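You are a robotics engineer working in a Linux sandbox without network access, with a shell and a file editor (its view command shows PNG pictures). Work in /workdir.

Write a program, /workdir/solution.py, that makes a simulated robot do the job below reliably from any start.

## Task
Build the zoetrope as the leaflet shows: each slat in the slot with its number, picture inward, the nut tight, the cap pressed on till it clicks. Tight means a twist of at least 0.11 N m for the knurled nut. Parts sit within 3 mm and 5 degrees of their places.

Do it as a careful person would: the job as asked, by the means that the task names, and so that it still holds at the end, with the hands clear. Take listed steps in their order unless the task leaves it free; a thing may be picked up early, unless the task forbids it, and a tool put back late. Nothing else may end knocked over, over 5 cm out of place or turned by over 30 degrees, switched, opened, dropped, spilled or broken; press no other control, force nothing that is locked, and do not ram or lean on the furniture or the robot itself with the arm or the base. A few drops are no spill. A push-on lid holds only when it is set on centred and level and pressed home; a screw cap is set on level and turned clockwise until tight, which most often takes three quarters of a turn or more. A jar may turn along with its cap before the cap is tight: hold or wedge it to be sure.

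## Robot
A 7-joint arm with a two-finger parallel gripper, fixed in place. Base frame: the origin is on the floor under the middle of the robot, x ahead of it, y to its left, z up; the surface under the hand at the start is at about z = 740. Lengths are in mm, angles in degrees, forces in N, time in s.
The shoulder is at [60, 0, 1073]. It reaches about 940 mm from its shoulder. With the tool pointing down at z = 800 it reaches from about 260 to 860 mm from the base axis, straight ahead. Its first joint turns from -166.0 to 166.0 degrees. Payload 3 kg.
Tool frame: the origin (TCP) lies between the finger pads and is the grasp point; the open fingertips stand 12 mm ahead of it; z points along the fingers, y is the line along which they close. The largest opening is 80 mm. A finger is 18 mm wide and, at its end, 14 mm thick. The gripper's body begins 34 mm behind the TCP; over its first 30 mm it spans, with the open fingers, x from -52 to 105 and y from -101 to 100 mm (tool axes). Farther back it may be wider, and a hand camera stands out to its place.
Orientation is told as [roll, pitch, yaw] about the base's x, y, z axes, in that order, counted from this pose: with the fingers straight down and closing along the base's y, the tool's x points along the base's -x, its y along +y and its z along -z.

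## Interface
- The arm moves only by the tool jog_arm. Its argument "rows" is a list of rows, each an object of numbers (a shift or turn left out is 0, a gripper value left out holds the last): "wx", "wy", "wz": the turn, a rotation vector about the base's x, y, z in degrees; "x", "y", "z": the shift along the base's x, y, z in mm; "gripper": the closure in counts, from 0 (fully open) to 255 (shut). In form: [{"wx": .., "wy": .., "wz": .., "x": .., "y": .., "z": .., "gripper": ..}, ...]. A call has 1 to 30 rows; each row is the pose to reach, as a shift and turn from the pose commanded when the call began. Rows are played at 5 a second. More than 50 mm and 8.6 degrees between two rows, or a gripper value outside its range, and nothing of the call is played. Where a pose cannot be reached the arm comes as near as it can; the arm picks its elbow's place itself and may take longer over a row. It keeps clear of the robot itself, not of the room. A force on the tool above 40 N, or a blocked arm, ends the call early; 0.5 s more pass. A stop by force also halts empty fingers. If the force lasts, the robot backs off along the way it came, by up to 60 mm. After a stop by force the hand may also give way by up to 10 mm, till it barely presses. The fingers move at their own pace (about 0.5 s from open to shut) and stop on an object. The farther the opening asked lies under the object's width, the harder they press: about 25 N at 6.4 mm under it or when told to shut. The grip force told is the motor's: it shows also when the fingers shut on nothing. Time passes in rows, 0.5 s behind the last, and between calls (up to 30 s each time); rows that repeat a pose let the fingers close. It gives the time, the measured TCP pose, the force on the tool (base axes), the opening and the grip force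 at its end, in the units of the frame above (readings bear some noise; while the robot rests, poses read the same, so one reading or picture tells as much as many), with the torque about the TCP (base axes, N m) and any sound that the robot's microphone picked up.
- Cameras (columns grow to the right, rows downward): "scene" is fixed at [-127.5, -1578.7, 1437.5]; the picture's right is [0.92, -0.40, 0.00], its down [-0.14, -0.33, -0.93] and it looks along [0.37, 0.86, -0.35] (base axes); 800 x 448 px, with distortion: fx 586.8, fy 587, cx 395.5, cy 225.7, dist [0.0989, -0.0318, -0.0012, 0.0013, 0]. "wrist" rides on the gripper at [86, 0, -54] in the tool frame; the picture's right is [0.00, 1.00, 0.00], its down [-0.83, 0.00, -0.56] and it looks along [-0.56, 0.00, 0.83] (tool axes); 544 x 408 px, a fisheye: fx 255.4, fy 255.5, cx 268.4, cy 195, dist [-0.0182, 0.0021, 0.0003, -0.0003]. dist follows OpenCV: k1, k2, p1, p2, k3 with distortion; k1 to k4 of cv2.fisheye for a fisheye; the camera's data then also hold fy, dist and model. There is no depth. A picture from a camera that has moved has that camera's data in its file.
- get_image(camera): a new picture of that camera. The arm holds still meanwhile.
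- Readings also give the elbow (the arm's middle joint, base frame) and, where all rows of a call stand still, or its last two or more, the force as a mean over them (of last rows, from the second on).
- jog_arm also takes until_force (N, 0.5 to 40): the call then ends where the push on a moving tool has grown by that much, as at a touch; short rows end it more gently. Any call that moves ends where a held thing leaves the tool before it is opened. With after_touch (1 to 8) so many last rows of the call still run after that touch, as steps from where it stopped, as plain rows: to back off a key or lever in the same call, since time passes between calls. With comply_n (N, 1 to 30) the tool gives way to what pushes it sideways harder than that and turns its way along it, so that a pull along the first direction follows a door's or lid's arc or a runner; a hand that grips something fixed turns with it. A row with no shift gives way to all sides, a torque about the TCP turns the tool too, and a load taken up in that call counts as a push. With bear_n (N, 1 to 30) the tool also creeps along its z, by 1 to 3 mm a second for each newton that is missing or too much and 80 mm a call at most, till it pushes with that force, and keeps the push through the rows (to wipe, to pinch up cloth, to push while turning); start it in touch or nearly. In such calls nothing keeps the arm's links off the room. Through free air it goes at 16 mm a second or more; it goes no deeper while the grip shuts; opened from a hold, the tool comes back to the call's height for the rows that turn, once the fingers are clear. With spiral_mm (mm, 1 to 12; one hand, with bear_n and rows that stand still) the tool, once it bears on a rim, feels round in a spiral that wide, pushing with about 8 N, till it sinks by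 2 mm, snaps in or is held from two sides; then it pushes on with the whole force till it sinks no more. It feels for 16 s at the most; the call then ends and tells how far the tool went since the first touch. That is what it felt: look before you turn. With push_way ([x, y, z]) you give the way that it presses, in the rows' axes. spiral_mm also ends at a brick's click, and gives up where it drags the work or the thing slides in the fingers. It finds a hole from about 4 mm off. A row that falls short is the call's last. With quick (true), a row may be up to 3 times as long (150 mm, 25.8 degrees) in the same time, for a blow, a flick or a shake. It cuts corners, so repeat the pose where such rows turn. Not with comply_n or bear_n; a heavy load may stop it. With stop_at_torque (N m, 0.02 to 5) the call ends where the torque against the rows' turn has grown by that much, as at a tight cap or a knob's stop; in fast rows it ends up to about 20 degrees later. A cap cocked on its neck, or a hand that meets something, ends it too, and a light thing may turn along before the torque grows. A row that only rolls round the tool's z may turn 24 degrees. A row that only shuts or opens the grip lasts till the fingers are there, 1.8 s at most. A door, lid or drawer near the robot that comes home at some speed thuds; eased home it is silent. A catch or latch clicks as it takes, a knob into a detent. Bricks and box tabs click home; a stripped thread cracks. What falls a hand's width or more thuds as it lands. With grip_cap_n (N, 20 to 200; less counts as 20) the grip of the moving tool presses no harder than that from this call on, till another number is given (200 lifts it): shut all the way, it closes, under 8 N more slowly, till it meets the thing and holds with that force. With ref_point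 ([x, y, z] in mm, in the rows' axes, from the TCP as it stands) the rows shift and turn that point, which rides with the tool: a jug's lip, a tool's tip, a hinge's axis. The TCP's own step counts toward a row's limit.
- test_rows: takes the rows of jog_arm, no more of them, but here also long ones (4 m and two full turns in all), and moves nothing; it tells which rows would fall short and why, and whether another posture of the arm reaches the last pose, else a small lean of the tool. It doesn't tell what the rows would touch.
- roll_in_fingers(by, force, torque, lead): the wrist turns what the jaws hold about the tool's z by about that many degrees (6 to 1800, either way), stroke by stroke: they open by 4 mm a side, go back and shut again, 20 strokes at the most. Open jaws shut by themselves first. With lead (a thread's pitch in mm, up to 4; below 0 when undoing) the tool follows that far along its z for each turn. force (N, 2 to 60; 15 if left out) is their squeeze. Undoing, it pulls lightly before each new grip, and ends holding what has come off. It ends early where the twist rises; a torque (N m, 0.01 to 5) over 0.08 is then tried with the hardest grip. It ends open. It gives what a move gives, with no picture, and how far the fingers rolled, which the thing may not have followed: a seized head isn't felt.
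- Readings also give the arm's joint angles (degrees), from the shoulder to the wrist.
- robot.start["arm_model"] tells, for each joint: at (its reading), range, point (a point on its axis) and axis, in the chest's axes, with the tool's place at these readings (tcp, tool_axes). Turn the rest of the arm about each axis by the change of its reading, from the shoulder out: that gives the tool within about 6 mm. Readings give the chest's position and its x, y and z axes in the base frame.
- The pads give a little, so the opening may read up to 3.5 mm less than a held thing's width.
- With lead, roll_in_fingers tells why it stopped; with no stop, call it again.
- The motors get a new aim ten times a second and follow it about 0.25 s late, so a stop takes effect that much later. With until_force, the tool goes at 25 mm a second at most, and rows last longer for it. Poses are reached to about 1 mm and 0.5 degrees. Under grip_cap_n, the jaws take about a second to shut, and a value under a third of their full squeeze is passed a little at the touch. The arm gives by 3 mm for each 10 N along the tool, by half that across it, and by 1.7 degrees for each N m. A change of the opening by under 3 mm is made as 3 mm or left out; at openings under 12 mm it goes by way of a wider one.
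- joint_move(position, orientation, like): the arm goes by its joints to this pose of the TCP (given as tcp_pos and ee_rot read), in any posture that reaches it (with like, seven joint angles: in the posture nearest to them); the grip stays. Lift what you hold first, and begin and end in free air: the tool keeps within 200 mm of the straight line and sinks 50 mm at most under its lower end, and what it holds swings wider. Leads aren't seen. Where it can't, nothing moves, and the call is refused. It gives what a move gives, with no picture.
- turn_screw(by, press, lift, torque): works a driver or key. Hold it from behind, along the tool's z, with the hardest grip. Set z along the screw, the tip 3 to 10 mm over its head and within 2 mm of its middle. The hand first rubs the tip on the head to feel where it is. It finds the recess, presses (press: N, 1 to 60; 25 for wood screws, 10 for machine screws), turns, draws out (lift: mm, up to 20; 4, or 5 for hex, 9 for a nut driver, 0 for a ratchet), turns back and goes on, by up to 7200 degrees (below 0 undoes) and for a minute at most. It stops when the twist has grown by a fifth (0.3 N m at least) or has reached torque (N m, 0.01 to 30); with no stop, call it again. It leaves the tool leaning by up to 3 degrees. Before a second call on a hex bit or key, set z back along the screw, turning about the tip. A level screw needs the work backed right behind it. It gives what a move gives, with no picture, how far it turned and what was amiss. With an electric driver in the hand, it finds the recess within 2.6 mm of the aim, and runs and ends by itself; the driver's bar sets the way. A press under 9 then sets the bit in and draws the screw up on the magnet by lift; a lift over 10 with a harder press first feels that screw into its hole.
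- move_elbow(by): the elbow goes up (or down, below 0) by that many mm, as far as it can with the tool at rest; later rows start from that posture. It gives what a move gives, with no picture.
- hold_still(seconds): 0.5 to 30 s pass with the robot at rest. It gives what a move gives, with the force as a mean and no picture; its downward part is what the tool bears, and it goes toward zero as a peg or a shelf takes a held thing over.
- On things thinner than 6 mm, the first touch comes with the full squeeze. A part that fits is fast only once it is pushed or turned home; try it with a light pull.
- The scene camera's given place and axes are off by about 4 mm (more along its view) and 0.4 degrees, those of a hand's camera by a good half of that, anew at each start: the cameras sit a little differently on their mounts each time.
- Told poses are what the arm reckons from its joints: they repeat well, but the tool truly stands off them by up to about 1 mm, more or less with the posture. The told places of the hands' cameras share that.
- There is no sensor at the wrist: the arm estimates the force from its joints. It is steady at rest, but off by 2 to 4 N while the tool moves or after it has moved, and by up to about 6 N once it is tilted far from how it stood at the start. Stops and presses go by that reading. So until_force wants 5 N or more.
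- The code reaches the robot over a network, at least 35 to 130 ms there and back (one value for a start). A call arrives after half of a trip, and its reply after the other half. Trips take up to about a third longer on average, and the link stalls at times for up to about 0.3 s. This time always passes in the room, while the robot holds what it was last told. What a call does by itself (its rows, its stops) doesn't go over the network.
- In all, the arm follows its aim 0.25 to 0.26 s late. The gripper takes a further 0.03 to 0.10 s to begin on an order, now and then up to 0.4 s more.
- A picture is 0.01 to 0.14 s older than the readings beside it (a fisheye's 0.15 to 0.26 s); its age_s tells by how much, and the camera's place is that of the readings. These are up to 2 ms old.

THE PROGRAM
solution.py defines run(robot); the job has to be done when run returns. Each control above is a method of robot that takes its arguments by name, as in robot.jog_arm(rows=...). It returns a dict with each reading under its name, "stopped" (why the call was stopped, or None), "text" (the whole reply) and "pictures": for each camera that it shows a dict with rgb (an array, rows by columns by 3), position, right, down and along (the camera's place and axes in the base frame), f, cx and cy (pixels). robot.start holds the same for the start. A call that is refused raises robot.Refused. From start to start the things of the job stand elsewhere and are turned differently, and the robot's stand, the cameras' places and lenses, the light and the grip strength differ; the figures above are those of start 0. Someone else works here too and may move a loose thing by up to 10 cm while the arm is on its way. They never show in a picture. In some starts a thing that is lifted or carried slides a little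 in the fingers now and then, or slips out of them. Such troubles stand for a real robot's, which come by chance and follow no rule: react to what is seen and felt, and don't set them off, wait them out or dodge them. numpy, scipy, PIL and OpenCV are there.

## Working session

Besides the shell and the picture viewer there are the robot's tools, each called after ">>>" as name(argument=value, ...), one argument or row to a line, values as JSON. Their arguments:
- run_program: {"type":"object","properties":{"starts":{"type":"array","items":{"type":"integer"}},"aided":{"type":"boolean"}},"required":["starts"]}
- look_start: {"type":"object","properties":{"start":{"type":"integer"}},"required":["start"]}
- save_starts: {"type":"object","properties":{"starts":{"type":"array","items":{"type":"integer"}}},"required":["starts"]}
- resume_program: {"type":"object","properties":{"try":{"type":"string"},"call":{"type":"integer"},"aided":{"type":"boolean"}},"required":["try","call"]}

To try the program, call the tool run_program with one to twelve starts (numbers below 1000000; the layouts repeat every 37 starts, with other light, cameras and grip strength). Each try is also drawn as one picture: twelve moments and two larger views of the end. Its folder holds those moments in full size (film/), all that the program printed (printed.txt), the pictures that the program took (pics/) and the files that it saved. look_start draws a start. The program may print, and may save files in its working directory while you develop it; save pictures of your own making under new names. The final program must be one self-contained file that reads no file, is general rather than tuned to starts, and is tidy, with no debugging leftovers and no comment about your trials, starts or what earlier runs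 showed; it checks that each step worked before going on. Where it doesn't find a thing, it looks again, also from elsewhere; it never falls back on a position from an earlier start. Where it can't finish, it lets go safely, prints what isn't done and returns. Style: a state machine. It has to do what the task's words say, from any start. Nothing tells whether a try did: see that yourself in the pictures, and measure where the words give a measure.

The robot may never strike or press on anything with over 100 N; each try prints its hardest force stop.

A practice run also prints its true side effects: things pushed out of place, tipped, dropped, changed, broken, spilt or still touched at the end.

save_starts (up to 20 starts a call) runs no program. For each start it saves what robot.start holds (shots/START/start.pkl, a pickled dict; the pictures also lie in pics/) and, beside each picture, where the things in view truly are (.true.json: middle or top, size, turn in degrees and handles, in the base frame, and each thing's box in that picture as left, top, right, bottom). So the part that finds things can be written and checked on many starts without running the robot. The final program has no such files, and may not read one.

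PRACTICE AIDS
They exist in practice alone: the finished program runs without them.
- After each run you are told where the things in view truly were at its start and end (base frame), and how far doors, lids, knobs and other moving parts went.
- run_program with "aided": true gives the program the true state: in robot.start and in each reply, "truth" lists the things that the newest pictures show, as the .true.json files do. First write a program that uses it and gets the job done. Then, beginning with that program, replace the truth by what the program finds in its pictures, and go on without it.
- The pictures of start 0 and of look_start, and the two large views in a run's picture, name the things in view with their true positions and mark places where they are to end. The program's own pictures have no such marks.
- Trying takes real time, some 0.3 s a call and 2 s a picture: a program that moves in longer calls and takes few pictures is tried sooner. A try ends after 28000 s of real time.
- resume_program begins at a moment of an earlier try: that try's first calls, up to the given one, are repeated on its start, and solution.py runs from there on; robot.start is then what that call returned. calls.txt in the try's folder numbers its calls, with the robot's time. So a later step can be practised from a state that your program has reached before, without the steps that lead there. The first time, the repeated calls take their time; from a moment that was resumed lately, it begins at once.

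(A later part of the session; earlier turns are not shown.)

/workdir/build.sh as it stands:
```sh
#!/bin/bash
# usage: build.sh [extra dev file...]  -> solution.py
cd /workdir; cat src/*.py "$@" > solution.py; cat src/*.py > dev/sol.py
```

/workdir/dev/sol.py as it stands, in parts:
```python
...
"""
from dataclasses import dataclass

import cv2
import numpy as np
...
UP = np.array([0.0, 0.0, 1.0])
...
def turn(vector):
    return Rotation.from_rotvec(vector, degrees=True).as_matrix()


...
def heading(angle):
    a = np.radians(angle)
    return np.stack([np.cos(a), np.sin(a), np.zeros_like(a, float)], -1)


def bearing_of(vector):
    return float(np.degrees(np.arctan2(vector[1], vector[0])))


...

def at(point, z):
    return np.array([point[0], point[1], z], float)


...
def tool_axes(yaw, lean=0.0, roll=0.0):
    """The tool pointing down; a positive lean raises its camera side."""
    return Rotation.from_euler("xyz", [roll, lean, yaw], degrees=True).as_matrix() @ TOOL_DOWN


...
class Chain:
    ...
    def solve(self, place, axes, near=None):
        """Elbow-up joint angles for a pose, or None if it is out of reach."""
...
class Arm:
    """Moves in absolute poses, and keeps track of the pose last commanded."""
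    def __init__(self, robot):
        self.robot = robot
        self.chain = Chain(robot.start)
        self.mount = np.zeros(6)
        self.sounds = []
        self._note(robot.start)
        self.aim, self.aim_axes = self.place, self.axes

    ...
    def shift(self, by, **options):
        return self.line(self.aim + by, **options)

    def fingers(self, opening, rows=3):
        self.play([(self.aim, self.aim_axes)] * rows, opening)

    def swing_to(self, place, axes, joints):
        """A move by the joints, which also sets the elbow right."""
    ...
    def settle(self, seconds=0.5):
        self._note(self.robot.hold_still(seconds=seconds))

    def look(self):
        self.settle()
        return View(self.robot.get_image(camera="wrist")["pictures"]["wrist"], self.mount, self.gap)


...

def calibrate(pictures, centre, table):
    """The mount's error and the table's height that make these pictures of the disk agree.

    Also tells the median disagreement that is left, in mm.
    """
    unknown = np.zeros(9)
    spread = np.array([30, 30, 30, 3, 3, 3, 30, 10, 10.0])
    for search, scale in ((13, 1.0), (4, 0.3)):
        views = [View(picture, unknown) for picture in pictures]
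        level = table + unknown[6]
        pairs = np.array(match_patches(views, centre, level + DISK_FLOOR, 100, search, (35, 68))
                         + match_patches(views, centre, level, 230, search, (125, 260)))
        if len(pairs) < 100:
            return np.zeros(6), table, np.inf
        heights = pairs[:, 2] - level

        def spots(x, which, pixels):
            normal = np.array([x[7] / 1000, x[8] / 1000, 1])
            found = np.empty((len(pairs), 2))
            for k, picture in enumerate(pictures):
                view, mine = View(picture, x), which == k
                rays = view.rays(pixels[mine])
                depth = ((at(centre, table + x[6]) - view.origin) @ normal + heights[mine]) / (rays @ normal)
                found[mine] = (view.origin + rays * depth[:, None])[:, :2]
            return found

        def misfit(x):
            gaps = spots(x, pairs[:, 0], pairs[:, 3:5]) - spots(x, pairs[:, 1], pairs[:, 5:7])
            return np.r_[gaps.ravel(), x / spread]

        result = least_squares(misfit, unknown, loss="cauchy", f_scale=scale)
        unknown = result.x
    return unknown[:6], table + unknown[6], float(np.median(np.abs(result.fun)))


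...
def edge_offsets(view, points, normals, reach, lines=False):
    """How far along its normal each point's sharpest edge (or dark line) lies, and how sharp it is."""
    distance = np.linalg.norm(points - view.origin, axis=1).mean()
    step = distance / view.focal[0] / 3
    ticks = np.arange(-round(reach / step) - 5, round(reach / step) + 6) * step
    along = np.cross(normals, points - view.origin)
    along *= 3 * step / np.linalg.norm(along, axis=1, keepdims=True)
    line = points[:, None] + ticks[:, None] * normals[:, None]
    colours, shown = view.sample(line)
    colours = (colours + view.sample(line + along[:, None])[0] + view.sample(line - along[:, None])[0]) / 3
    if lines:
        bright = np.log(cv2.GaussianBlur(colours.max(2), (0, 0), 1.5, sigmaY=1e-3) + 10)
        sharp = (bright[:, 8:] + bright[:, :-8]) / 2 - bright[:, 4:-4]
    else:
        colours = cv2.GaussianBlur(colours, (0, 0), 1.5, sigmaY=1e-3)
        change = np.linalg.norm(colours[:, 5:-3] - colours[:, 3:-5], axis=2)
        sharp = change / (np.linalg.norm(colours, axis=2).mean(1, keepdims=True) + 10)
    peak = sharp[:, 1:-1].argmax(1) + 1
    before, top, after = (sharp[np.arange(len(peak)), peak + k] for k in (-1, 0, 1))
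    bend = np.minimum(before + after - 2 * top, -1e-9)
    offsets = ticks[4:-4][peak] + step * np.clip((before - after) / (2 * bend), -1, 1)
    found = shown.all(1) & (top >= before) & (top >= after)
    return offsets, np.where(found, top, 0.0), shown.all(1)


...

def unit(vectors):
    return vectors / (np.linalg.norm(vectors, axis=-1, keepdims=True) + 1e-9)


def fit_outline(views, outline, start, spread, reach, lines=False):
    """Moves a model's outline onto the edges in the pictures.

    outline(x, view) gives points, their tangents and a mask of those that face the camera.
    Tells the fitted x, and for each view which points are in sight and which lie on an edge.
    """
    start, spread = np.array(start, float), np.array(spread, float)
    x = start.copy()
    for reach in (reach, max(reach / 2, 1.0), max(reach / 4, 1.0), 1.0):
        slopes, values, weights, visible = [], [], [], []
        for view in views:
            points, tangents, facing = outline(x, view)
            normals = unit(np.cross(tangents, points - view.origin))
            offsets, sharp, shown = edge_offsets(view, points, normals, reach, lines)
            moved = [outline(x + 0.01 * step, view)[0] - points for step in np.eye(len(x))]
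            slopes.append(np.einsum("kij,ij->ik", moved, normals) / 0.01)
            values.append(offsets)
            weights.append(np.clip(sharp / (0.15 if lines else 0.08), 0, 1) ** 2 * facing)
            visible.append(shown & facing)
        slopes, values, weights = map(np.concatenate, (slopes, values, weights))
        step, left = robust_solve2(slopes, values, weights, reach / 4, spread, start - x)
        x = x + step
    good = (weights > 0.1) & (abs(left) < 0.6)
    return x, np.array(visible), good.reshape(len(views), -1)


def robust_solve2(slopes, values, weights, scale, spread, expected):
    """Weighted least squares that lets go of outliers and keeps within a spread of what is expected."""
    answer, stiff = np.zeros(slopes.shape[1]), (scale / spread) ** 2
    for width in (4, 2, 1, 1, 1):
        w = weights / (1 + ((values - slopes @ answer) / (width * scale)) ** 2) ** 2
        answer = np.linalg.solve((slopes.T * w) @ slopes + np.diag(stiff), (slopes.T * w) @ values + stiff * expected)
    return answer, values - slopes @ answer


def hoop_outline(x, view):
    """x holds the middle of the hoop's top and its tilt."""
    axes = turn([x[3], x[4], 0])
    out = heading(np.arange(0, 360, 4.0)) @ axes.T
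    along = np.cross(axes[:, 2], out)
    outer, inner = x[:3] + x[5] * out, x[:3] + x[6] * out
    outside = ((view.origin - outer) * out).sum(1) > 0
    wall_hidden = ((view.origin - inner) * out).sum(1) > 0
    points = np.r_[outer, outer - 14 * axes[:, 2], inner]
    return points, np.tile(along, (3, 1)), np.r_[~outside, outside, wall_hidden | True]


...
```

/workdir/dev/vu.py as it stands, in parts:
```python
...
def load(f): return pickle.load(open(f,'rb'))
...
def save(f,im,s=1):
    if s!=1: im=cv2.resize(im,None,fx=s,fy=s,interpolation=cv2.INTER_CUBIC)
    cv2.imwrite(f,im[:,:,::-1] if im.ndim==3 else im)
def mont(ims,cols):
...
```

```bash
cd /workdir
cat > src/20_view.py <<'EOF'
# ---------------------------------------------------------------- pictures

@dataclass
class Shot:
    """A picture of the wrist camera, with the tool's pose and opening."""
    picture: dict
    place: np.ndarray
    axes: np.ndarray
    gap: float


class View:
    """A shot with the camera's errors taken out: its mount's shift and turn, and a bias of its told place."""

    def __init__(self, shot, errors):
        picture = shot.picture
        axes = np.stack([picture["right"], picture["down"], picture["along"]], 1)
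        self.shot = shot
        self.origin = np.asarray(picture["position"], float) + axes @ errors[:3] - errors[6:9]
        self.axes = axes @ turn(errors[3:6])
        self.focal = np.array([picture["f"], picture["fy"]])
        self.middle = np.array([picture["cx"], picture["cy"]])

    @cached_property
    def rgb(self):
        return self.shot.picture["rgb"].astype(np.float32)

    def _stretch(self, angle):
        k, s = self.shot.picture["dist"], angle * angle
        return 1 + s * (k[0] + s * (k[1] + s * (k[2] + s * k[3])))

    def pixels(self, points):
        local = (np.asarray(points, float) - self.origin) @ self.axes
        off = np.hypot(local[..., 0], local[..., 1]) + 1e-9
        angle = np.arctan2(off, local[..., 2])
        return self.middle + self.focal * local[..., :2] * (angle * self._stretch(angle) / off)[..., None]

    def rays(self, pixels):
        flat = (np.asarray(pixels, float) - self.middle) / self.focal
        bent = np.hypot(flat[..., 0], flat[..., 1]) + 1e-12
        angle = bent
        for _ in range(5):
            angle = bent / self._stretch(angle)
        local = np.concatenate([flat * (np.sin(angle) / bent)[..., None], np.cos(angle)[..., None]], -1)
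        return local @ self.axes.T

    def on_level(self, pixels, z):
        rays = self.rays(pixels)
        return self.origin + rays * ((z - self.origin[2]) / rays[..., 2])[..., None]

    def behind_hand(self, points):
        """Which points the palm or a finger hides."""
        eye = (self.origin - self.shot.place) @ self.shot.axes
        x, y, z = np.moveaxis((points - self.origin) @ self.shot.axes, -1, 0)
        front = (eye[0] - 9) / np.maximum(-x, 1e-6)
        back = np.minimum(front * (eye[0] + 9) / (eye[0] - 9), 1)
        depth, half = eye[2] + front * z, self.shot.gap / 2
        finger = ((depth < 14) & (abs(eye[1] + back * y) > half - 1.5)
                  & (abs(eye[1] + front * y) < half + 17 + 0.75 * np.clip(-2 - depth, 0, 18)))
        return (front < 1) & (finger | (depth < -29))

    def sample(self, points, image=None):
        """The colours at these points, and which of them are in sight."""
        pixels = self.pixels(points)
        grid = pixels.astype(np.float32).reshape(-1, pixels.shape[-2], 2)
        image = self.rgb if image is None else image
        values = cv2.remap(image, grid, None, cv2.INTER_LINEAR, borderMode=cv2.BORDER_REPLICATE)
        shown = ((pixels > 1) & (pixels < np.array(image.shape[1::-1]) - 2)).all(-1)
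        shown &= np.linalg.norm((pixels - self.middle) / self.focal, axis=-1) < 1.05
        return values.reshape(pixels.shape[:-1] + image.shape[2:]), shown & ~self.behind_hand(points)


def level_grid(centre, z, half, step):
    """Points of a level square; rows run along x and columns along y."""
    ticks = np.arange(-round(half / step), round(half / step) + 1) * step
    x, y = np.meshgrid(centre[0] + ticks, centre[1] + ticks, indexing="ij")
    return np.stack([x, y, np.full_like(x, z, float)], -1)


def blur(image, sigma):
    return cv2.GaussianBlur(image, (0, 0), sigma)


EOF
python3 - <<'EOF'
import re
s = open('/workdir/src/10_head.py').read()
s = s.replace("from dataclasses import dataclass\n", "from dataclasses import dataclass\nfrom functools import cached_property\n")
s = s.replace('''def at(point, z):''', '''def unit(vectors):
    return vectors / (np.linalg.norm(vectors, axis=-1, keepdims=True) + 1e-9)


def at(point, z):''')
open('/workdir/src/10_head.py', 'w').write(s)
s = open('/workdir/src/30_arm.py').read()
s = s.replace("self.mount = np.zeros(6)", "self.errors = np.zeros(9)")
s = s.replace('''        return View(self.robot.get_image(camera="wrist")["pictures"]["wrist"], self.mount, self.gap)''',
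'''        picture = self.robot.get_image(camera="wrist")["pictures"]["wrist"]
        return View(Shot(picture, self.place, self.axes, self.gap), self.errors)''')
open('/workdir/src/30_arm.py', 'w').write(s)
s = open('/workdir/src/40_calib.py').read()
s = s.replace('''def calibrate(pictures, centre, table):
    """The mount's error and the table's height that make these pictures of the disk agree.
''', '''def place_bias(shots):
    """By how much the camera's told places stand off the arm's readings, level."""
    slopes = np.vstack([np.c_[np.eye(3)[:, :2], shot.axes] for shot in shots])
    offsets = np.concatenate([shot.picture["position"] - shot.place for shot in shots])
    return np.r_[np.linalg.lstsq(slopes, offsets, rcond=None)[0][:2], 0]


def calibrate(shots, centre, table):
    """The camera's errors and the table's height that make these shots of the disk agree.
''')
s = s.replace("    unknown = np.zeros(9)\n", "    unknown, bias = np.zeros(9), place_bias(shots)\n")
s = s.replace("views = [View(picture, unknown) for picture in pictures]", "views = [View(shot, np.r_[unknown[:6], bias]) for shot in shots]")
s = s.replace("return np.zeros(6), table, np.inf", "return np.zeros(9), table, np.inf")
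s = s.replace('''            for k, picture in enumerate(pictures):
                view, mine = View(picture, x), which == k''', '''            for k, shot in enumerate(shots):
                view, mine = View(shot, np.r_[x[:6], bias]), which == k''')
s = s.replace("return unknown[:6], table + unknown[6]", "return np.r_[unknown[:6], bias], table + unknown[6]")
open('/workdir/src/40_calib.py', 'w').write(s)
EOF
rm src/55_outline.py
cat > src/50_edges.py <<'EOF'
# ---------------------------------------------------------------- fitting outlines

def edge_offsets(view, points, normals, reach, lines):
    """How far along its normal each point's sharpest edge (or dark line) lies, and how sharp it is."""
    pixel = np.linalg.norm(points - view.origin, axis=1) / view.focal[0]
    count = int(np.ceil(3 * reach / pixel.min())) + 5
    ticks = np.arange(-count, count + 1) * pixel[:, None] / 3
    line = points[:, None] + ticks[..., None] * normals[:, None]
    along = (unit(np.cross(normals, points - view.origin)) * pixel[:, None])[:, None]
    colours, shown = view.sample(line)
    colours = (colours + view.sample(line + along)[0] + view.sample(line - along)[0]) / 3
    if lines:
        bright = np.log(cv2.GaussianBlur(colours.max(2), (0, 0), 1.5, sigmaY=1e-3) + 10)
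        sharp = (bright[:, 8:] + bright[:, :-8]) / 2 - bright[:, 4:-4]
    else:
        colours = cv2.GaussianBlur(colours, (0, 0), 1.5, sigmaY=1e-3)
        change = np.linalg.norm(colours[:, 5:-3] - colours[:, 3:-5], axis=2)
        sharp = change / (np.linalg.norm(colours, axis=2).mean(1, keepdims=True) + 10)
    ticks, each = ticks[:, 4:-4], np.arange(len(points))
    near = (abs(ticks) <= reach + pixel[:, None] / 2) & shown[:, :-8] & shown[:, 8:]
    peak = (sharp * near)[:, 1:-1].argmax(1) + 1
    before, top, after = (sharp[each, peak + k] for k in (-1, 0, 1))
    bend = np.minimum(before + after - 2 * top, -1e-9)
    offsets = ticks[each, peak] + pixel / 3 * np.clip((before - after) / (2 * bend), -1, 1)
    in_sight = near[:, count - 4]
    return offsets, np.where(in_sight & near[each, peak] & (top >= before) & (top >= after), top, 0.0), in_sight


def robust_solve(slopes, values, weights, scale, spread, expected):
    """Weighted least squares that lets go of outliers and keeps within a spread of what is expected."""
    answer, stiff = np.zeros(slopes.shape[1]), (scale / spread) ** 2
    for width in (4, 2, 1, 1, 1):
        w = weights / (1 + ((values - slopes @ answer) / (width * scale)) ** 2) ** 2
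        answer = np.linalg.solve((slopes.T * w) @ slopes + np.diag(stiff), (slopes.T * w) @ values + stiff * expected)
    return answer, values - slopes @ answer


@dataclass
class Fit:
    """A fitted model, with masks (view by point) of the points in sight and of those on an edge."""
    x: np.ndarray
    seen: np.ndarray
    met: np.ndarray

    def share(self, least=12):
        return self.met.sum() / max(self.seen.sum(), least)


def fit_outline(views, outline, start, spread, reach, lines=False):
    """Moves a model onto the edges in the pictures.

    outline(x, eye) gives points, their tangents and a mask of those that show from the eye.
    """
    start, spread = np.array(start, float), np.array(spread, float)
    x = start.copy()
    for reach in (reach, max(reach / 2, 1.0), max(reach / 4, 1.0), 1.0):
        slopes, values, weights, seen = [], [], [], []
        for view in views:
            points, tangents, facing = outline(x, view.origin)
            normals = unit(np.cross(tangents, points - view.origin))
            offsets, sharp, in_sight = edge_offsets(view, points, normals, reach, lines)
            moved = [outline(x + 0.01 * step, view.origin)[0] - points for step in np.eye(len(x))]
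            slopes.append(np.einsum("kij,ij->ik", moved, normals) / 0.01)
            values.append(offsets)
            weights.append(np.clip(sharp / (0.15 if lines else 0.08), 0, 1) ** 2 * facing)
            seen.append(in_sight & facing)
        slopes, values, weights = map(np.concatenate, (slopes, values, weights))
        step, left = robust_solve(slopes, values, weights, reach / 4, spread, start - x)
        x = x + step
    return Fit(x, np.array(seen), ((weights > 0.1) & (abs(left) < 0.6)).reshape(len(views), -1))


def drum_outline(x, eye):
    """The dark lines between the disk's sectors; x holds the floor's middle and the heading of slot 1."""
    angle, radius = (m.ravel() for m in np.meshgrid(x[3] + 15 + 30 * np.arange(12), np.arange(34, 76, 4.0)))
    out = heading(angle)
    return x[:3] + radius[:, None] * out, out, np.ones(len(out), bool)


def hoop_outline(x, eye):
    """x holds the middle of the hoop's top and its tilt."""
    axes = turn([x[3], x[4], 0])
    out = heading(np.arange(0, 360, 4.0)) @ axes.T
    outer, inner, skirt = x[:3] + x[5] * out, x[:3] + x[6] * out, x[:3] + x[7] * out - 14 * axes[:, 2]
    wall_shows = ((eye - outer) * (out + 0.1 * axes[:, 2])).sum(1) > 0
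    far = -(unit(eye - inner) * out).sum(1)
    return (np.r_[outer, skirt, inner], np.tile(np.cross(axes[:, 2], out), (3, 1)),
            np.r_[~wall_shows, wall_shows, (far < 0.1) | (far > 0.8)])


def slat_leans(views, drum):
    """How far each slat leans outward, by the top edge of its white panel; nan where it is not seen."""
    leans = np.arange(-6.5, 6.6, 0.25)
    across = np.r_[-17:-10:2, 11:18:2]
    rise = 65.5 + np.array([-2.6, -1.0, 1.0, 2.6])
    found = np.full(12, np.nan)
    for k in range(12):
        out = heading(drum[3] - 30 * k)
        up = np.cos(np.radians(leans))[:, None] * UP + np.sin(np.radians(leans))[:, None] * out
        foot = drum[:3] + 85.4 * out + across[:, None] * np.cross(UP, out)
        points = foot + rise[:, None, None] * up[:, None, None]
        total, weight = 0.0, 0.0
        for view in views:
            facing = -unit(view.origin - points.mean((0, 1, 2))) @ out
            colours, shown = view.sample(points)
            if facing < 0.25 or not shown.all():
                continue
            bright = np.log(colours.min(-1) + 10).mean(-1)
            contrast = bright[:, :2].mean(1) - bright[:, 2:].mean(1)
            if contrast.max() > 0.4:
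                total, weight = total + facing * leans[contrast.argmax()], weight + facing
        if weight:
            found[k] = total / weight
    return found


EOF
./build.sh
cat > dev/off.py <<'EOF'
import sys; sys.path.insert(0,'/workdir/dev')
from sol import *
from vu import load, save, mont, plane
import glob, os, pickle, time
np.set_printoptions(precision=2, suppress=True, linewidth=170)
E0 = np.r_[np.load('/workdir/tmp/m0b.npy')[:6], -0.67, 0.03, 0]
def S(f):
    d = load(f); return Shot(d['pic'], np.array(d['p']), d['R'], d['gap'])
def V(f, e=None):
    if not f.startswith('/'):
        run, name = f.split('/'); f = '%s/%s.pkl' % (glob.glob('/workdir/runs/%s*' % run)[0], name)
    d = load(f)
    return View(S(f), d.get('errors', E0) if e is None else e)
def draw(v, outline, fit, i=0, s=1.5, crop=None):
    im = cv2.resize(v.shot.picture['rgb'], None, fx=s, fy=s, interpolation=cv2.INTER_CUBIC)
    P = (v.pixels(outline(fit.x, v.origin)[0]) + .5) * s - .5
    for p, a, g in zip(P, fit.seen[i], fit.met[i]):
        if a: cv2.circle(im, tuple(p.round().astype(int)), 1, (0, 255, 0) if g else (0, 0, 255), -1)
    if crop:
        c = P.mean(0).astype(int); im = np.pad(im, ((crop, crop), (crop, crop), (0, 0)))[max(c[1], 0):c[1] + 2 * crop, max(c[0], 0):c[0] + 2 * crop]
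    return im
def out(ims, cols, f='a'): save('/workdir/tmp/%s.png' % f, mont(ims, cols))
EOF
cat > dev/t1.py <<'EOF'
from off import *
for name in ['all0', 'c1', 'c2', 'c3', 'c4', 'all', 'h6', 'h7']:
  v = V('030/' + name)
  f = fit_outline([v], drum_outline, [462, 13, 813.7, 176.3], [10, 10, .01, 10], 3, True)
  print(name, f.x, f.met.sum(), slat_leans([v], f.x))
ims = []
for run, name, z in [('025', 'h0', 753.5), ('025', 'h2', 753.5), ('025', 'h3', 783.5), ('030', 'h4', 931), ('030', 'j1', 927),('030', 'h5', 922), ('030', 'h6', 921), ('030', 'h7', 921), ('025', 'h4', 934), ('025', 'h6', 924), ('025', 'h7', 924)]:
  v = V(run + '/' + name)
  tab = z < 800
  st = [383.7, -222.8] if tab else [462, 12.5]
  f = fit_outline([v], hoop_outline, [*st, z, 0, 0, 98.2, 83.4, 99.5], [10, 10, 10, 5, 5, .01, .01, .01] if z > 760 else [10, 10, .01, .01, .01, 3, 3, 3], 5)
  print(name, f.x, f.seen.reshape(3, -1).sum(1), f.met.reshape(3, -1).sum(1), v.shot.place)
  ims.append(draw(v, hoop_outline, f))
out([ims[i] for i in (1, 3, 6, 7)], 2)
EOF
cd dev; python3 t1.py
```

```text
all0 [461.87  12.81 813.7  176.33] 127 [4.25 4.25 4.5  4.5  0.25 0.25 0.25  nan  nan  nan  nan  nan]
c1 [461.67  13.49 813.7  176.32] 118 [  nan   nan   nan   nan  0.    0.    0.    0.    0.25 -0.25   nan -0.5 ]
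c2 [461.39  13.13 813.7  176.29] 113 [  nan   nan   nan   nan  0.    0.    0.    0.   -0.25 -0.5    nan   nan]
c3 [462.05  13.37 813.7  176.27] 116 [  nan   nan   nan   nan   nan   nan  0.25  0.25  0.   -0.5  -1.   -1.  ]
c4 [462.26  13.43 813.7  176.34] 112 [ 4.     nan   nan   nan   nan   nan   nan  0.    0.25 -0.5  -0.75 -1.  ]
all [461.81  12.85 813.7  176.33] 128 [ 4.    4.25  0.   -0.25  0.25  0.    0.     nan   nan   nan   nan   nan]
h6 [462.37  13.5  813.7  177.27] 68 [ 3.25  3.75   nan   nan   nan   nan   nan   nan   nan -5.   -0.5  -0.75]
h7 [462.01  12.77 813.7  177.39] 127 [4.   4.25 4.25 4.25 4.   0.25 0.    nan  nan  nan  nan  nan]
h0 [ 382.98 -223.11  753.5    -0.      0.     98.1    83.05   98.92] [76 14 22] [75 14 22] [ 383.7 -222.8  900.6]
h2 [ 385.33 -221.05  753.5     0.     -0.     97.04   82.65   97.66] [14 20 32] [11 18 31] [ 472.5 -198.4  753.4]
h3 [ 385.24 -223.86  782.26   -0.22    0.25   98.2    83.4    99.5 ] [14 19 33] [13 14 26] [ 472.8 -198.8  783.5]
h4 [462.04  11.61 930.58  -0.93   1.9   98.2   83.4   99.5 ] [12 20 31] [12 18 29] [551.6  30.8 931.8]
j1 [462.    11.81 926.22  -0.99   1.86  98.2   83.4   99.5 ] [12 20 30] [11 18 28] [551.9  31.2 927.1]
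h5 [462.55  11.06 920.02   3.29   3.79  98.2   83.4   99.5 ] [14 19 40] [ 9 16 39] [552.1  30.7 919.7]
h6 [461.25  11.21 919.35   4.11   2.31  98.2   83.4   99.5 ] [39 24 53] [34 21 51] [551.8  30.7 956.9]
h7 [461.09  10.93 920.21   4.26   2.08  98.2   83.4   99.5 ] [77  0 12] [77  0 11] [ 461.4   12.9 1000. ]
h4 [462.45  12.09 934.54  -1.     0.15  98.2   83.4   99.5 ] [13 19 32] [13 16 31] [550.8  36.8 934.9]
h6 [460.35  12.36 922.39  -0.11  -0.04  98.2   83.4   99.5 ] [37 24 51] [35 11 50] [550.1  36.9 956.8]
h7 [460.5   11.96 922.91   0.05  -0.05  98.2   83.4   99.5 ] [73  5 18] [71  5 16] [ 461.6   12.5 1000.2]
```

View /workdir/tmp/a.png

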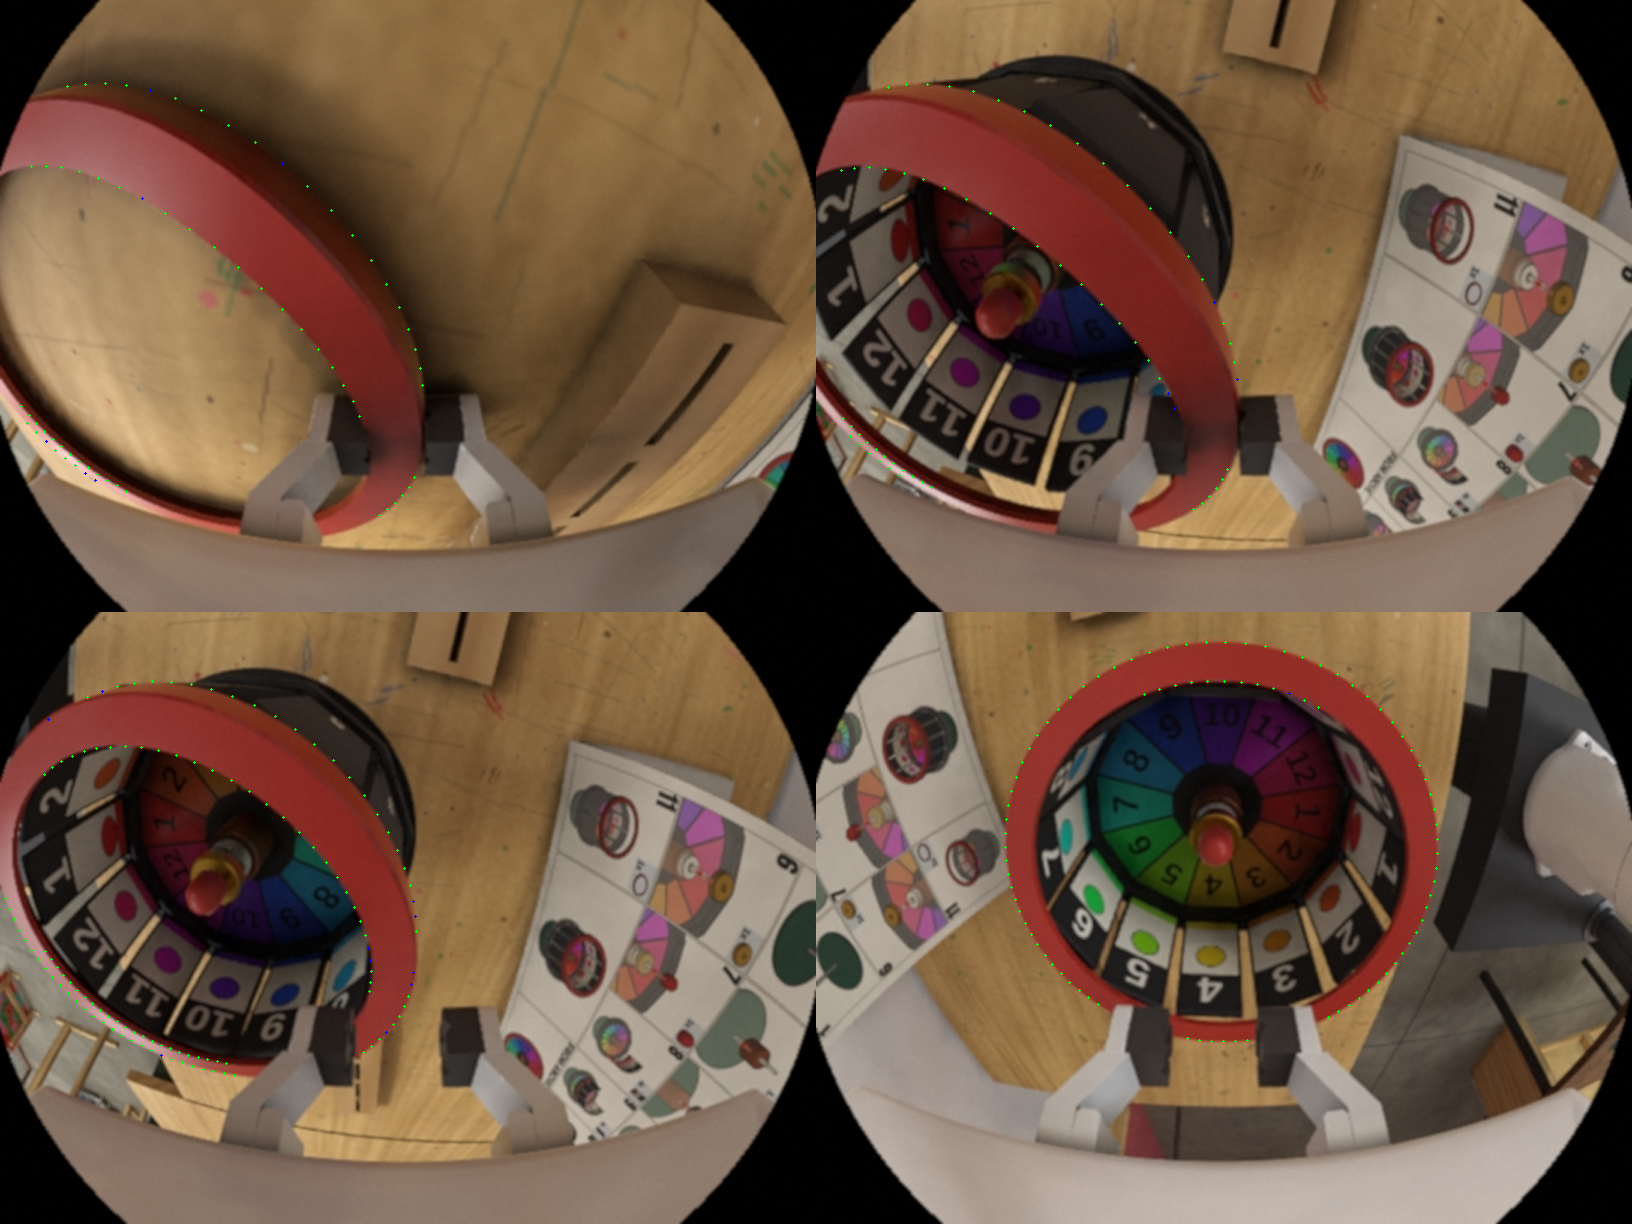

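```bash
cd /workdir && cat > dev/xlib.py <<'EOF'

import pickle, os, time
np.set_printoptions(precision=2, suppress=True, linewidth=170)
def keep(arm, name):
    v = arm.look()
    pickle.dump(dict(pic=v.shot.picture, p=arm.place, R=arm.axes, gap=arm.gap, errors=arm.errors), open(name + '.pkl', 'wb'))
    return v
def brief(r, tag=''): print(tag, '   ', [l for l in r['text'].split('\n') if not l.startswith(('chest','elbow','joint','mean','t:','moment','stops'))])
def goto(arm, place, axes, high=1000):
    place = np.array(place, float)
    if arm.place[2] < high - 1:
        arm.line(at(arm.aim, high), step=45)
    top = at(place, max(high, place[2]))
    q = arm.chain.solve(top, axes)
    assert q is not None, 'no ik'
    assert arm.swing_to(top, axes, q), arm.reply['text']
    if place[2] < top[2] - 0.5:
        arm.line(place, step=40)
def resumed(robot, start=0):
    st = pickle.load(open('/workdir/shots/%d/start.pkl' % start, 'rb'))
    if 'arm_model' not in robot.start:
        robot.start = dict(robot.hold_still(seconds=0.5), arm_model=st['arm_model'])
    arm = Arm(robot)
    arm.errors = np.r_[np.load('/workdir/tmp/m0b.npy')[:6], -0.67, 0.03, 0]
    return arm
def truth(robot, names):
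    o = robot.get_image(camera='wrist')
    for t in o.get('truth', []):
        if any(n in t['name'] for n in names): print('   TRUE', t)
def slats(robot, drum):
    o = robot.get_image(camera='wrist'); c = drum[:2]; a = drum[3]
    L = [(int(round((a - bearing_of(np.array(t['centre'][:2]) - c)) / 30)) % 12 + 1, round(np.hypot(t['centre'][0]-c[0], t['centre'][1]-c[1])), t['tilt']) for t in o['truth'] if 'slat' in t['name'] and t['centre'][2] > 810]
    print('      ', ' '.join('%d:%d/%d' % x for x in sorted(L)), [t['tilt'] for t in o['truth'] if 'disk' in t['name']])
    return L
EOF
cat > dev/x15.py <<'EOF'
def tip_for(axes, push, target, top):
    corners = np.array([[x, y, 11.5] for x in (-9, 9) for y in (-14.3, 14.3)]) @ axes.T
    rise = np.maximum((top - target[2] + corners[:, 2].min() - corners[:, 2]) / -axes[2, 2], 0)
    points = np.r_[corners, corners - np.minimum(rise, 15)[:, None] * axes[:, 2]]
    lead = points @ push
    front = points[lead > lead.max() - 1.5].mean(0)
    front += (lead.max() - front @ push) * push
    return at(target - front, target[2] - corners[:, 2].min())
def nudge(arm, drum, k, sign, past, hoop=False):
    slot = drum[3] - 30 * k
    out = heading(slot); top = drum[2] + 96
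    target = at(drum[:3] + (87.9 - 2.5 * sign + sign * past) * out, top - (16 if hoop else 7))
    for lean in ((18, 28) if hoop else (0, 15, 28)):
        for yaw, l in ((slot + 180, lean), (slot, -lean)):
            R = tool_axes(yaw, l)
            p = tip_for(R, sign * out, target, top)
            a = p - sign * 12 * out
            if all(arm.chain.solve(x, R) is not None for x in (p, a, at(a, 960))): break
        else: continue
        break
    else:
        print('no nudge', k + 1); return
    goto(arm, at(a, 940), R, 960)
    arm.line(a, step=12, opening=0)
    arm.line(p, step=1.5, rest=5, until_force=8)
    if arm.reply['stopped']: brief(arm.reply)
    arm.line(a, step=3); arm.line(at(a, 960))
    print('nudged', k + 1, sign, 'lean', l)
def inspect(arm, robot, drum, tag, z=1000):
    vs = []
    for i, yaw in enumerate((90, -90)):
        goto(arm, at(drum, z), tool_axes(yaw), z); vs.append(keep(arm, tag + str(i)))
    drum = fit_outline(vs, drum_outline, drum, [10, 10, .01, 10], 4, True).x
    L = slat_leans(vs, drum); print(tag, drum, L); slats(robot, drum)
    return drum, L, vs
def run(robot):
    arm = resumed(robot)
    table = 739.5
    drum = np.array([461.9, 12.8, 813.7, 176.3])
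    arm.fingers(0)
    for i in range(4):
        drum, L, vs = inspect(arm, robot, drum, 'a%d' % i)
        bad = [k for k in range(12) if abs(L[k]) > 2]
        if not bad: break
        for k in bad: nudge(arm, drum, k, -np.sign(L[k]), 0.7 + 0.7 * i)
    h = np.array([383.0, -223.1])
    d = drum[3] + 15 + 180 - 60
    R = tool_axes(d + 90)
    goto(arm, at(at(h, 0) + 91 * heading(d), 800), R, 1000); arm.fingers(36)
    arm.line(at(arm.aim, table + 17), step=10, rest=2)
    arm.fingers(0)
    arm.shift([0, 0, 30], step=10)
    if arm.gap < 3: print('lost hoop'); return
    goto(arm, at(at(drum, 0) + 91 * heading(d), 940), R, 990)
    for i in range(2):
        v = keep(arm, 'h%d' % i)
        if arm.gap < 3: print('lost hoop'); return
        f = fit_outline([v], hoop_outline, [*drum[:2], arm.aim[2] - 4, 0, 0, 98.2, 83.4, 99.5], [10, 10, 10, 5, 5, .01, .01, .01], 5)
        print('in hand', f.x, f.share(), arm.gap, arm.place)
        fix = turn([-f.x[3], -f.x[4], 0])
        arm.line(at(drum, 932 - 4 * i) + fix @ (arm.aim - f.x[:3]), fix @ arm.aim_axes, step=3, swing=1, rest=2)
    slats(robot, drum)
    for j in range(3):
        arm.shift([0, 0, -4.2], step=1.5, rest=2); v = keep(arm, 'j%d' % j)
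        f = fit_outline([v], hoop_outline, [*drum[:2], 928 - 4.2 * (j + 1), 0, 0, 98.2, 83.4, 99.5], [10, 10, 10, 5, 5, .01, .01, .01], 5)
        print(arm.place, arm.force, f.x[:5]); slats(robot, drum)
    arm.fingers(24, 5); arm.shift([0, 0, 40], step=8); arm.fingers(0)
    for i in range(4):
        drum, L, vs = inspect(arm, robot, drum, 'b%d' % i)
        f = fit_outline(vs, hoop_outline, [*drum[:2], 916, 0, 0, 98.2, 83.4, 99.5], [10, 10, 10, 5, 5, .01, .01, .01], 7)
        print('hoop', f.x[:5], f.share())
        bad = [k for k in range(12) if L[k] < -2]
        if not bad: break
        for k in bad: nudge(arm, drum, k, 1, 0.3, True)
    arm.settle()
EOF
./build.sh dev/xlib.py dev/x15.py; sed -n 555,562p runs/030_start0/calls.txt
```

```text
555 835.3 s get_image
556 836.4 s jog_arm
557 840.6 s joint_move
558 841.7 s hold_still
559 841.8 s get_image
560 841.9 s get_image
561 843.1 s jog_arm
562 850.5 s jog_arm
```

>>> resume_program(
  try="030_start0",
  call=560,
  aided=true,
)

```text
start 0: the program ran to its end; ended at 1047 s after 138 calls; force stops 0; side effects: none; picture: runs/031_start0/film.png
truly, at the start (base frame, mm): iron foot middle [463.0, 12.0, 809.0], turned 15.0 degrees; wooden column middle [498.0, 369.0, 758.0], turned -89.0 degrees; thrust bearing middle [677.0, 202.0, 745.0], turned 76.0 degrees; slotted drum disk middle [396.0, 229.0, 757.0], turned -88.0 degrees; nylon collar middle [635.0, -464.0, 744.0], turned -85.0 degrees; picture slat middle [554.0, -214.0, 794.0], turned -84.0 degrees; picture slat middle [565.0, 363.0, 794.0], turned -90.0 degrees; picture slat middle [564.0, -317.0, 794.0], turned -84.0 degrees; picture slat middle [565.0, 259.0, 794.0], turned -90.0 degrees; picture slat middle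 [565.0, 155.0, 794.0], turned -90.0 degrees; picture slat middle [575.0, -421.0, 794.0], turned -84.0 degrees; picture slat middle [565.0, 415.0, 794.0], turned -90.0 degrees; picture slat middle [559.0, -266.0, 794.0], turned -84.0 degrees; picture slat middle [565.0, 207.0, 794.0], turned -90.0 degrees; picture slat middle [570.0, -369.0, 794.0], turned -84.0 degrees; picture slat middle [565.0, 311.0, 794.0], turned -90.0 degrees
truly, at the end (base frame, mm): iron foot middle [462.0, 13.0, 809.0], turned 15.0 degrees; wooden column middle [462.0, 13.0, 780.0], turned -174.0 degrees; slotted drum disk middle [462.0, 13.0, 825.0], turned 86.0 degrees; nylon collar middle [462.0, 13.0, 846.0], turned 114.0 degrees; picture slat middle [374.0, 18.0, 862.0], turned 87.0 degrees; picture slat middle [388.0, 62.0, 862.0], turned 56.0 degrees; picture slat middle [564.0, -318.0, 794.0], turned -84.0 degrees; picture slat middle [499.0, -179.0, 742.0], turned 6.0 degrees; picture slat middle [511.0, 86.0, 862.0], turned -34.0 degrees; picture slat middle [540.0, 52.0, 862.0], turned -63.0 degrees; picture slat middle [550.0, 7.0, 862.0], turned -93.0 degrees; picture slat middle [535.0, -36.0, 862.0], turned -123.0 degrees; picture slat middle [501.0, -66.0, 862.0], turned -153.0 degrees; picture slat middle [456.0, -75.0, 862.0], turned 177.0 degrees; picture slat middle [413.0, -60.0, 862.0], turned 147.0 degrees; picture slat middle [383.0, -26.0, 862.0], turned 116.0 degrees
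a0 [462.14  13.32 813.7  176.4 ] [ 4.01 -3.75   nan   nan  0.25  0.    4.25  4.25 -0.25 -0.75 -0.25 -4.5 ]
       1:91/4 2:85/4 5:88/0 6:88/0 7:91/4 8:91/4 9:88/0 10:89/0 11:89/0 12:85/4 [0]
nudged 1 -1.0 lean 15
nudged 2 1.0 lean 0
nudged 7 -1.0 lean 0
nudged 8 -1.0 lean 0
nudged 12 1.0 lean 0
a1 [462.09  13.14 813.69 176.44] [ 4.01 -4.     nan   nan  0.25  0.   -3.62  4.25 -0.25 -0.75 -1.   -0.75]
       1:91/4 2:85/4 5:88/0 6:88/0 7:85/4 8:91/4 9:88/0 10:88/0 11:88/0 12:88/0 [0]
nudged 1 -1.0 lean 15
nudged 2 1.0 lean 0
nudged 7 1.0 lean 0
nudged 8 -1.0 lean 0
a2 [462.15  13.07 813.69 176.43] [ 4.13  0.25   nan   nan  0.25  0.25  0.25 -4.25 -0.5  -1.   -1.   -0.75]
       1:91/4 2:88/0 5:88/0 6:88/0 7:88/0 8:85/4 9:88/0 10:88/0 11:88/0 12:88/0 [0]
nudged 1 -1.0 lean 15
nudged 8 1.0 lean 0
a3 [462.2   13.04 813.69 176.43] [-0.75  0.     nan   nan  0.25  0.25  0.37  0.5  -0.25 -0.5  -0.5  -0.5 ]
       1:87/1 2:88/0 5:88/0 6:88/0 7:88/0 8:89/0 9:88/0 10:88/0 11:88/0 12:88/0 [0]
in hand [465.95  17.58 935.44  -1.06  -0.53  98.2   83.4   99.5 ] 0.6463414634146342 14.3 [522.3 -55.9 940.3]
in hand [462.96  13.12 931.39   0.36   0.55  98.2   83.4   99.5 ] 0.6588235294117647 14.3 [518.4 -60.  934.5]
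       1:87/1 2:88/0 5:88/0 6:88/0 7:88/0 8:89/0 9:88/0 10:88/0 11:88/0 12:88/0 [0]
[517.9 -59.8 928.3] [-0.5  1.1 -0.7] [462.7   13.09 924.1    0.07   0.12]
       1:87/1 2:88/0 5:88/0 6:88/0 7:88/0 8:89/0 9:88/0 10:88/0 11:88/0 12:88/0 [0]
[517.9 -59.9 923.7] [-1.1  0.6 -0.2] [463.02  13.45 919.64   0.14  -0.05]
       1:87/1 2:88/0 5:88/0 6:88/0 7:88/0 8:89/0 9:88/0 10:88/0 11:88/0 12:88/0 [0]
[518.3 -60.1 919.5] [-0.9  1.2 -1.2] [462.97  13.05 915.45   0.04  -0.03]
       1:88/1 2:88/0 5:88/0 6:88/0 7:88/0 8:88/0 9:88/0 10:88/0 11:88/0 12:88/0 [0]
b0 [462.11  12.99 813.68 176.42] [ 0.13  0.5    nan   nan  0.    0.    0.13 -0.25 -0.25 -0.75 -0.75 -0.5 ]
       1:88/0 2:89/0 5:88/0 6:87/0 7:88/0 8:88/0 9:88/0 10:88/0 11:88/0 12:88/0 [0]
hoop [460.56  12.59 912.66   0.25  -0.47] 0.7653061224489796
```

View /workdir/runs/031_start0/film.png

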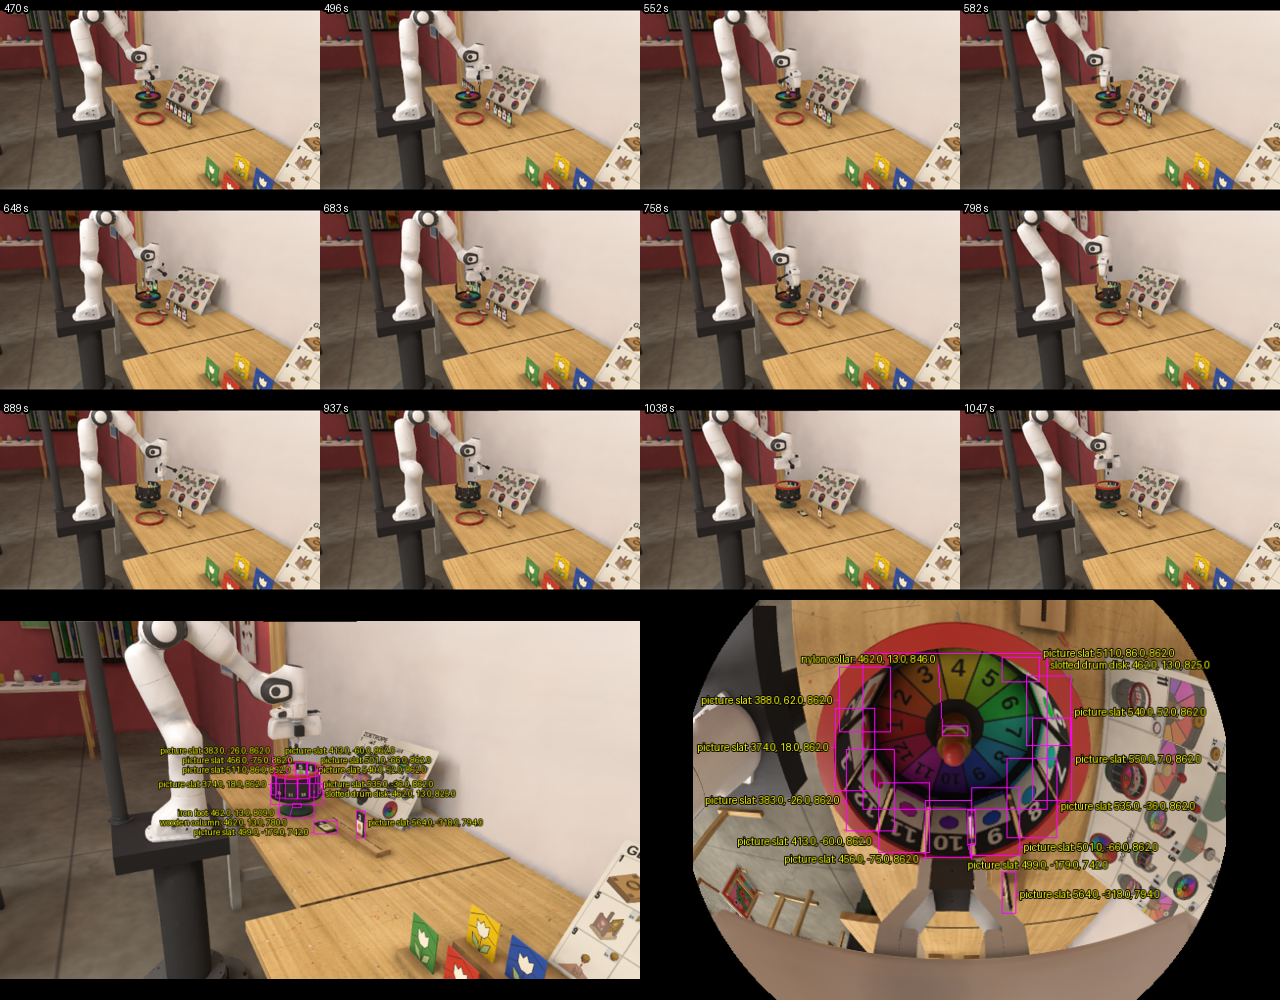

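```bash
cd /workdir && ls runs/031_start0 runs/031_start0/film; sed -n 345,385p runs/031_start0/calls.txt | tr '\n' ';'; echo; sed -n 345,385p runs/030_start0/calls.txt | tr '\n' ';'; ls runs/031_start0/pics | head; ls runs/031_start0/pics | wc -l
```

```text
runs/031_start0:
a00.pkl
a01.pkl
a10.pkl
a11.pkl
a20.pkl
a21.pkl
a30.pkl
a31.pkl
b00.pkl
b01.pkl
calls.txt
film
film.png
h0.pkl
h1.pkl
j0.pkl
j1.pkl
j2.pkl
pics
printed.txt
solution.py

runs/031_start0/film:
00_470s.png
01_496s.png
02_552s.png
03_582s.png
04_648s.png
05_683s.png
06_758s.png
07_798s.png
08_889s.png
09_937s.png
10_1038s.png
11_1047s.png
345 531.3 s jog_arm;346 532.7 s jog_arm;347 534.4 s jog_arm;348 535.8 s jog_arm;349 537.2 s jog_arm;350 538.6 s jog_arm;351 542.1 s joint_move;352 543.3 s jog_arm;353 544.4 s hold_still;354 544.5 s get_image;355 545.7 s jog_arm;356 547.7 s jog_arm;357 549.5 s jog_arm;358 552.0 s jog_arm;359 553.4 s jog_arm;360 554.4 s jog_arm;361 555.5 s hold_still;362 555.6 s get_image;363 555.7 s get_image;364 556.5 s jog_arm;365 559.3 s joint_move;366 561.2 s jog_arm;367 562.8 s jog_arm;368 564.4 s jog_arm;369 565.8 s jog_arm;370 567.2 s jog_arm;371 569.0 s jog_arm;372 571.7 s joint_move;373 572.9 s jog_arm;374 574.0 s hold_still;375 574.1 s get_image;376 575.4 s jog_arm;377 577.2 s jog_arm;378 579.0 s jog_arm;379 581.7 s jog_arm;380 583.1 s jog_arm;381 584.1 s jog_arm;382 585.2 s hold_still;383 585.3 s get_image;384 585.4 s get_image;385 586.2 s jog_arm;
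345 531.3 s jog_arm;346 532.7 s jog_arm;347 534.4 s jog_arm;348 535.8 s jog_arm;349 537.2 s jog_arm;350 538.6 s jog_arm;351 542.1 s joint_move;352 543.3 s jog_arm;353 544.4 s hold_still;354 544.5 s get_image;355 545.8 s jog_arm;356 547.8 s jog_arm;357 549.6 s jog_arm;358 551.8 s jog_arm;359 553.2 s jog_arm;360 554.2 s jog_arm;361 555.3 s hold_still;362 555.4 s get_image;363 555.5 s get_image;364 556.4 s jog_arm;365 559.1 s joint_move;366 561.0 s jog_arm;367 562.6 s jog_arm;368 564.2 s jog_arm;369 565.6 s jog_arm;370 567.0 s jog_arm;371 568.6 s jog_arm;372 571.4 s joint_move;373 572.6 s jog_arm;374 573.7 s hold_still;375 573.8 s get_image;376 575.0 s jog_arm;377 577.0 s jog_arm;378 578.8 s jog_arm;379 581.0 s jog_arm;380 582.5 s jog_arm;381 583.5 s jog_arm;382 584.6 s hold_still;383 584.7 s get_image;384 584.8 s get_image;385 585.6 s jog_arm;622_wrist.json
622_wrist.png
626_wrist.json
626_wrist.png
630_wrist.json
630_wrist.png
631_wrist.json
631_wrist.png
666_wrist.json
666_wrist.png
50
```

```bash
cd /workdir
python3 - <<'EOF'
s = open('/workdir/dev/x15.py').read()
head = s[:s.index('def run(robot)')]
open('/workdir/dev/x15h.py', 'w').write(head)
EOF
cat > dev/x16.py <<'EOF'
def pinch(arm, drum, k, gap, leans=(0, 10, 20, 28)):
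    slot = drum[3] - 30 * k
    out = heading(slot); top = drum[2] + 96
    for lean in leans:
        for flip in (1, -1):
            R = turn(lean * np.cross(out, UP)) @ tool_axes(slot + 90 * flip)
            p = at(drum[:3] + 87.9 * out, top - 3) - 8 * R[:, 2]
            if all(arm.chain.solve(x, R) is not None for x in (p, at(p, 960))): break
        else: continue
        break
    else:
        print('no pinch', k + 1); return
    goto(arm, at(p, 940), R, 960)
    arm.fingers(24)
    arm.line(p, step=10, rest=1)
    l = np.radians(lean)
    arm.fingers(gap * np.cos(l) + 6 * np.sin(l), 8); g = arm.gap
    if gap < 5: arm.fingers(9, 6)
    arm.shift(-12 * R[:, 2] * 0 + [0, 0, 12], step=4); arm.line(at(p, 960))
    print('pinched', k + 1, 'lean', lean, g, R[:, 2] @ out)
def run(robot):
    arm = resumed(robot)
    table = 739.5
    drum = np.array([461.9, 12.8, 813.7, 176.3])
    arm.fingers(0)
    for rep, gap in enumerate((6.2, 0)):
        for i in range(3):
            drum, L, vs = inspect(arm, robot, drum, 'a%d' % i)
            bad = [k for k in range(12) if abs(L[k]) > 2]
            if not bad: break
            for k in bad: pinch(arm, drum, k, gap)
        if rep == 0:
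            arm.fingers(0)
            for k, s in ((0, 1), (1, 1), (6, -1), (7, 1), (11, -1), (9, 1)): nudge(arm, drum, k, s, 5)
    goto(arm, [499, -179, 880], tool_axes(-20), 1000); keep(arm, 'flat')
    o = robot.get_image(camera='wrist'); print([t for t in o['truth'] if t['centre'][2] < 750])
    arm.settle()
EOF
./build.sh dev/xlib.py dev/x15h.py dev/x16.py
```

```text
(no output)
```

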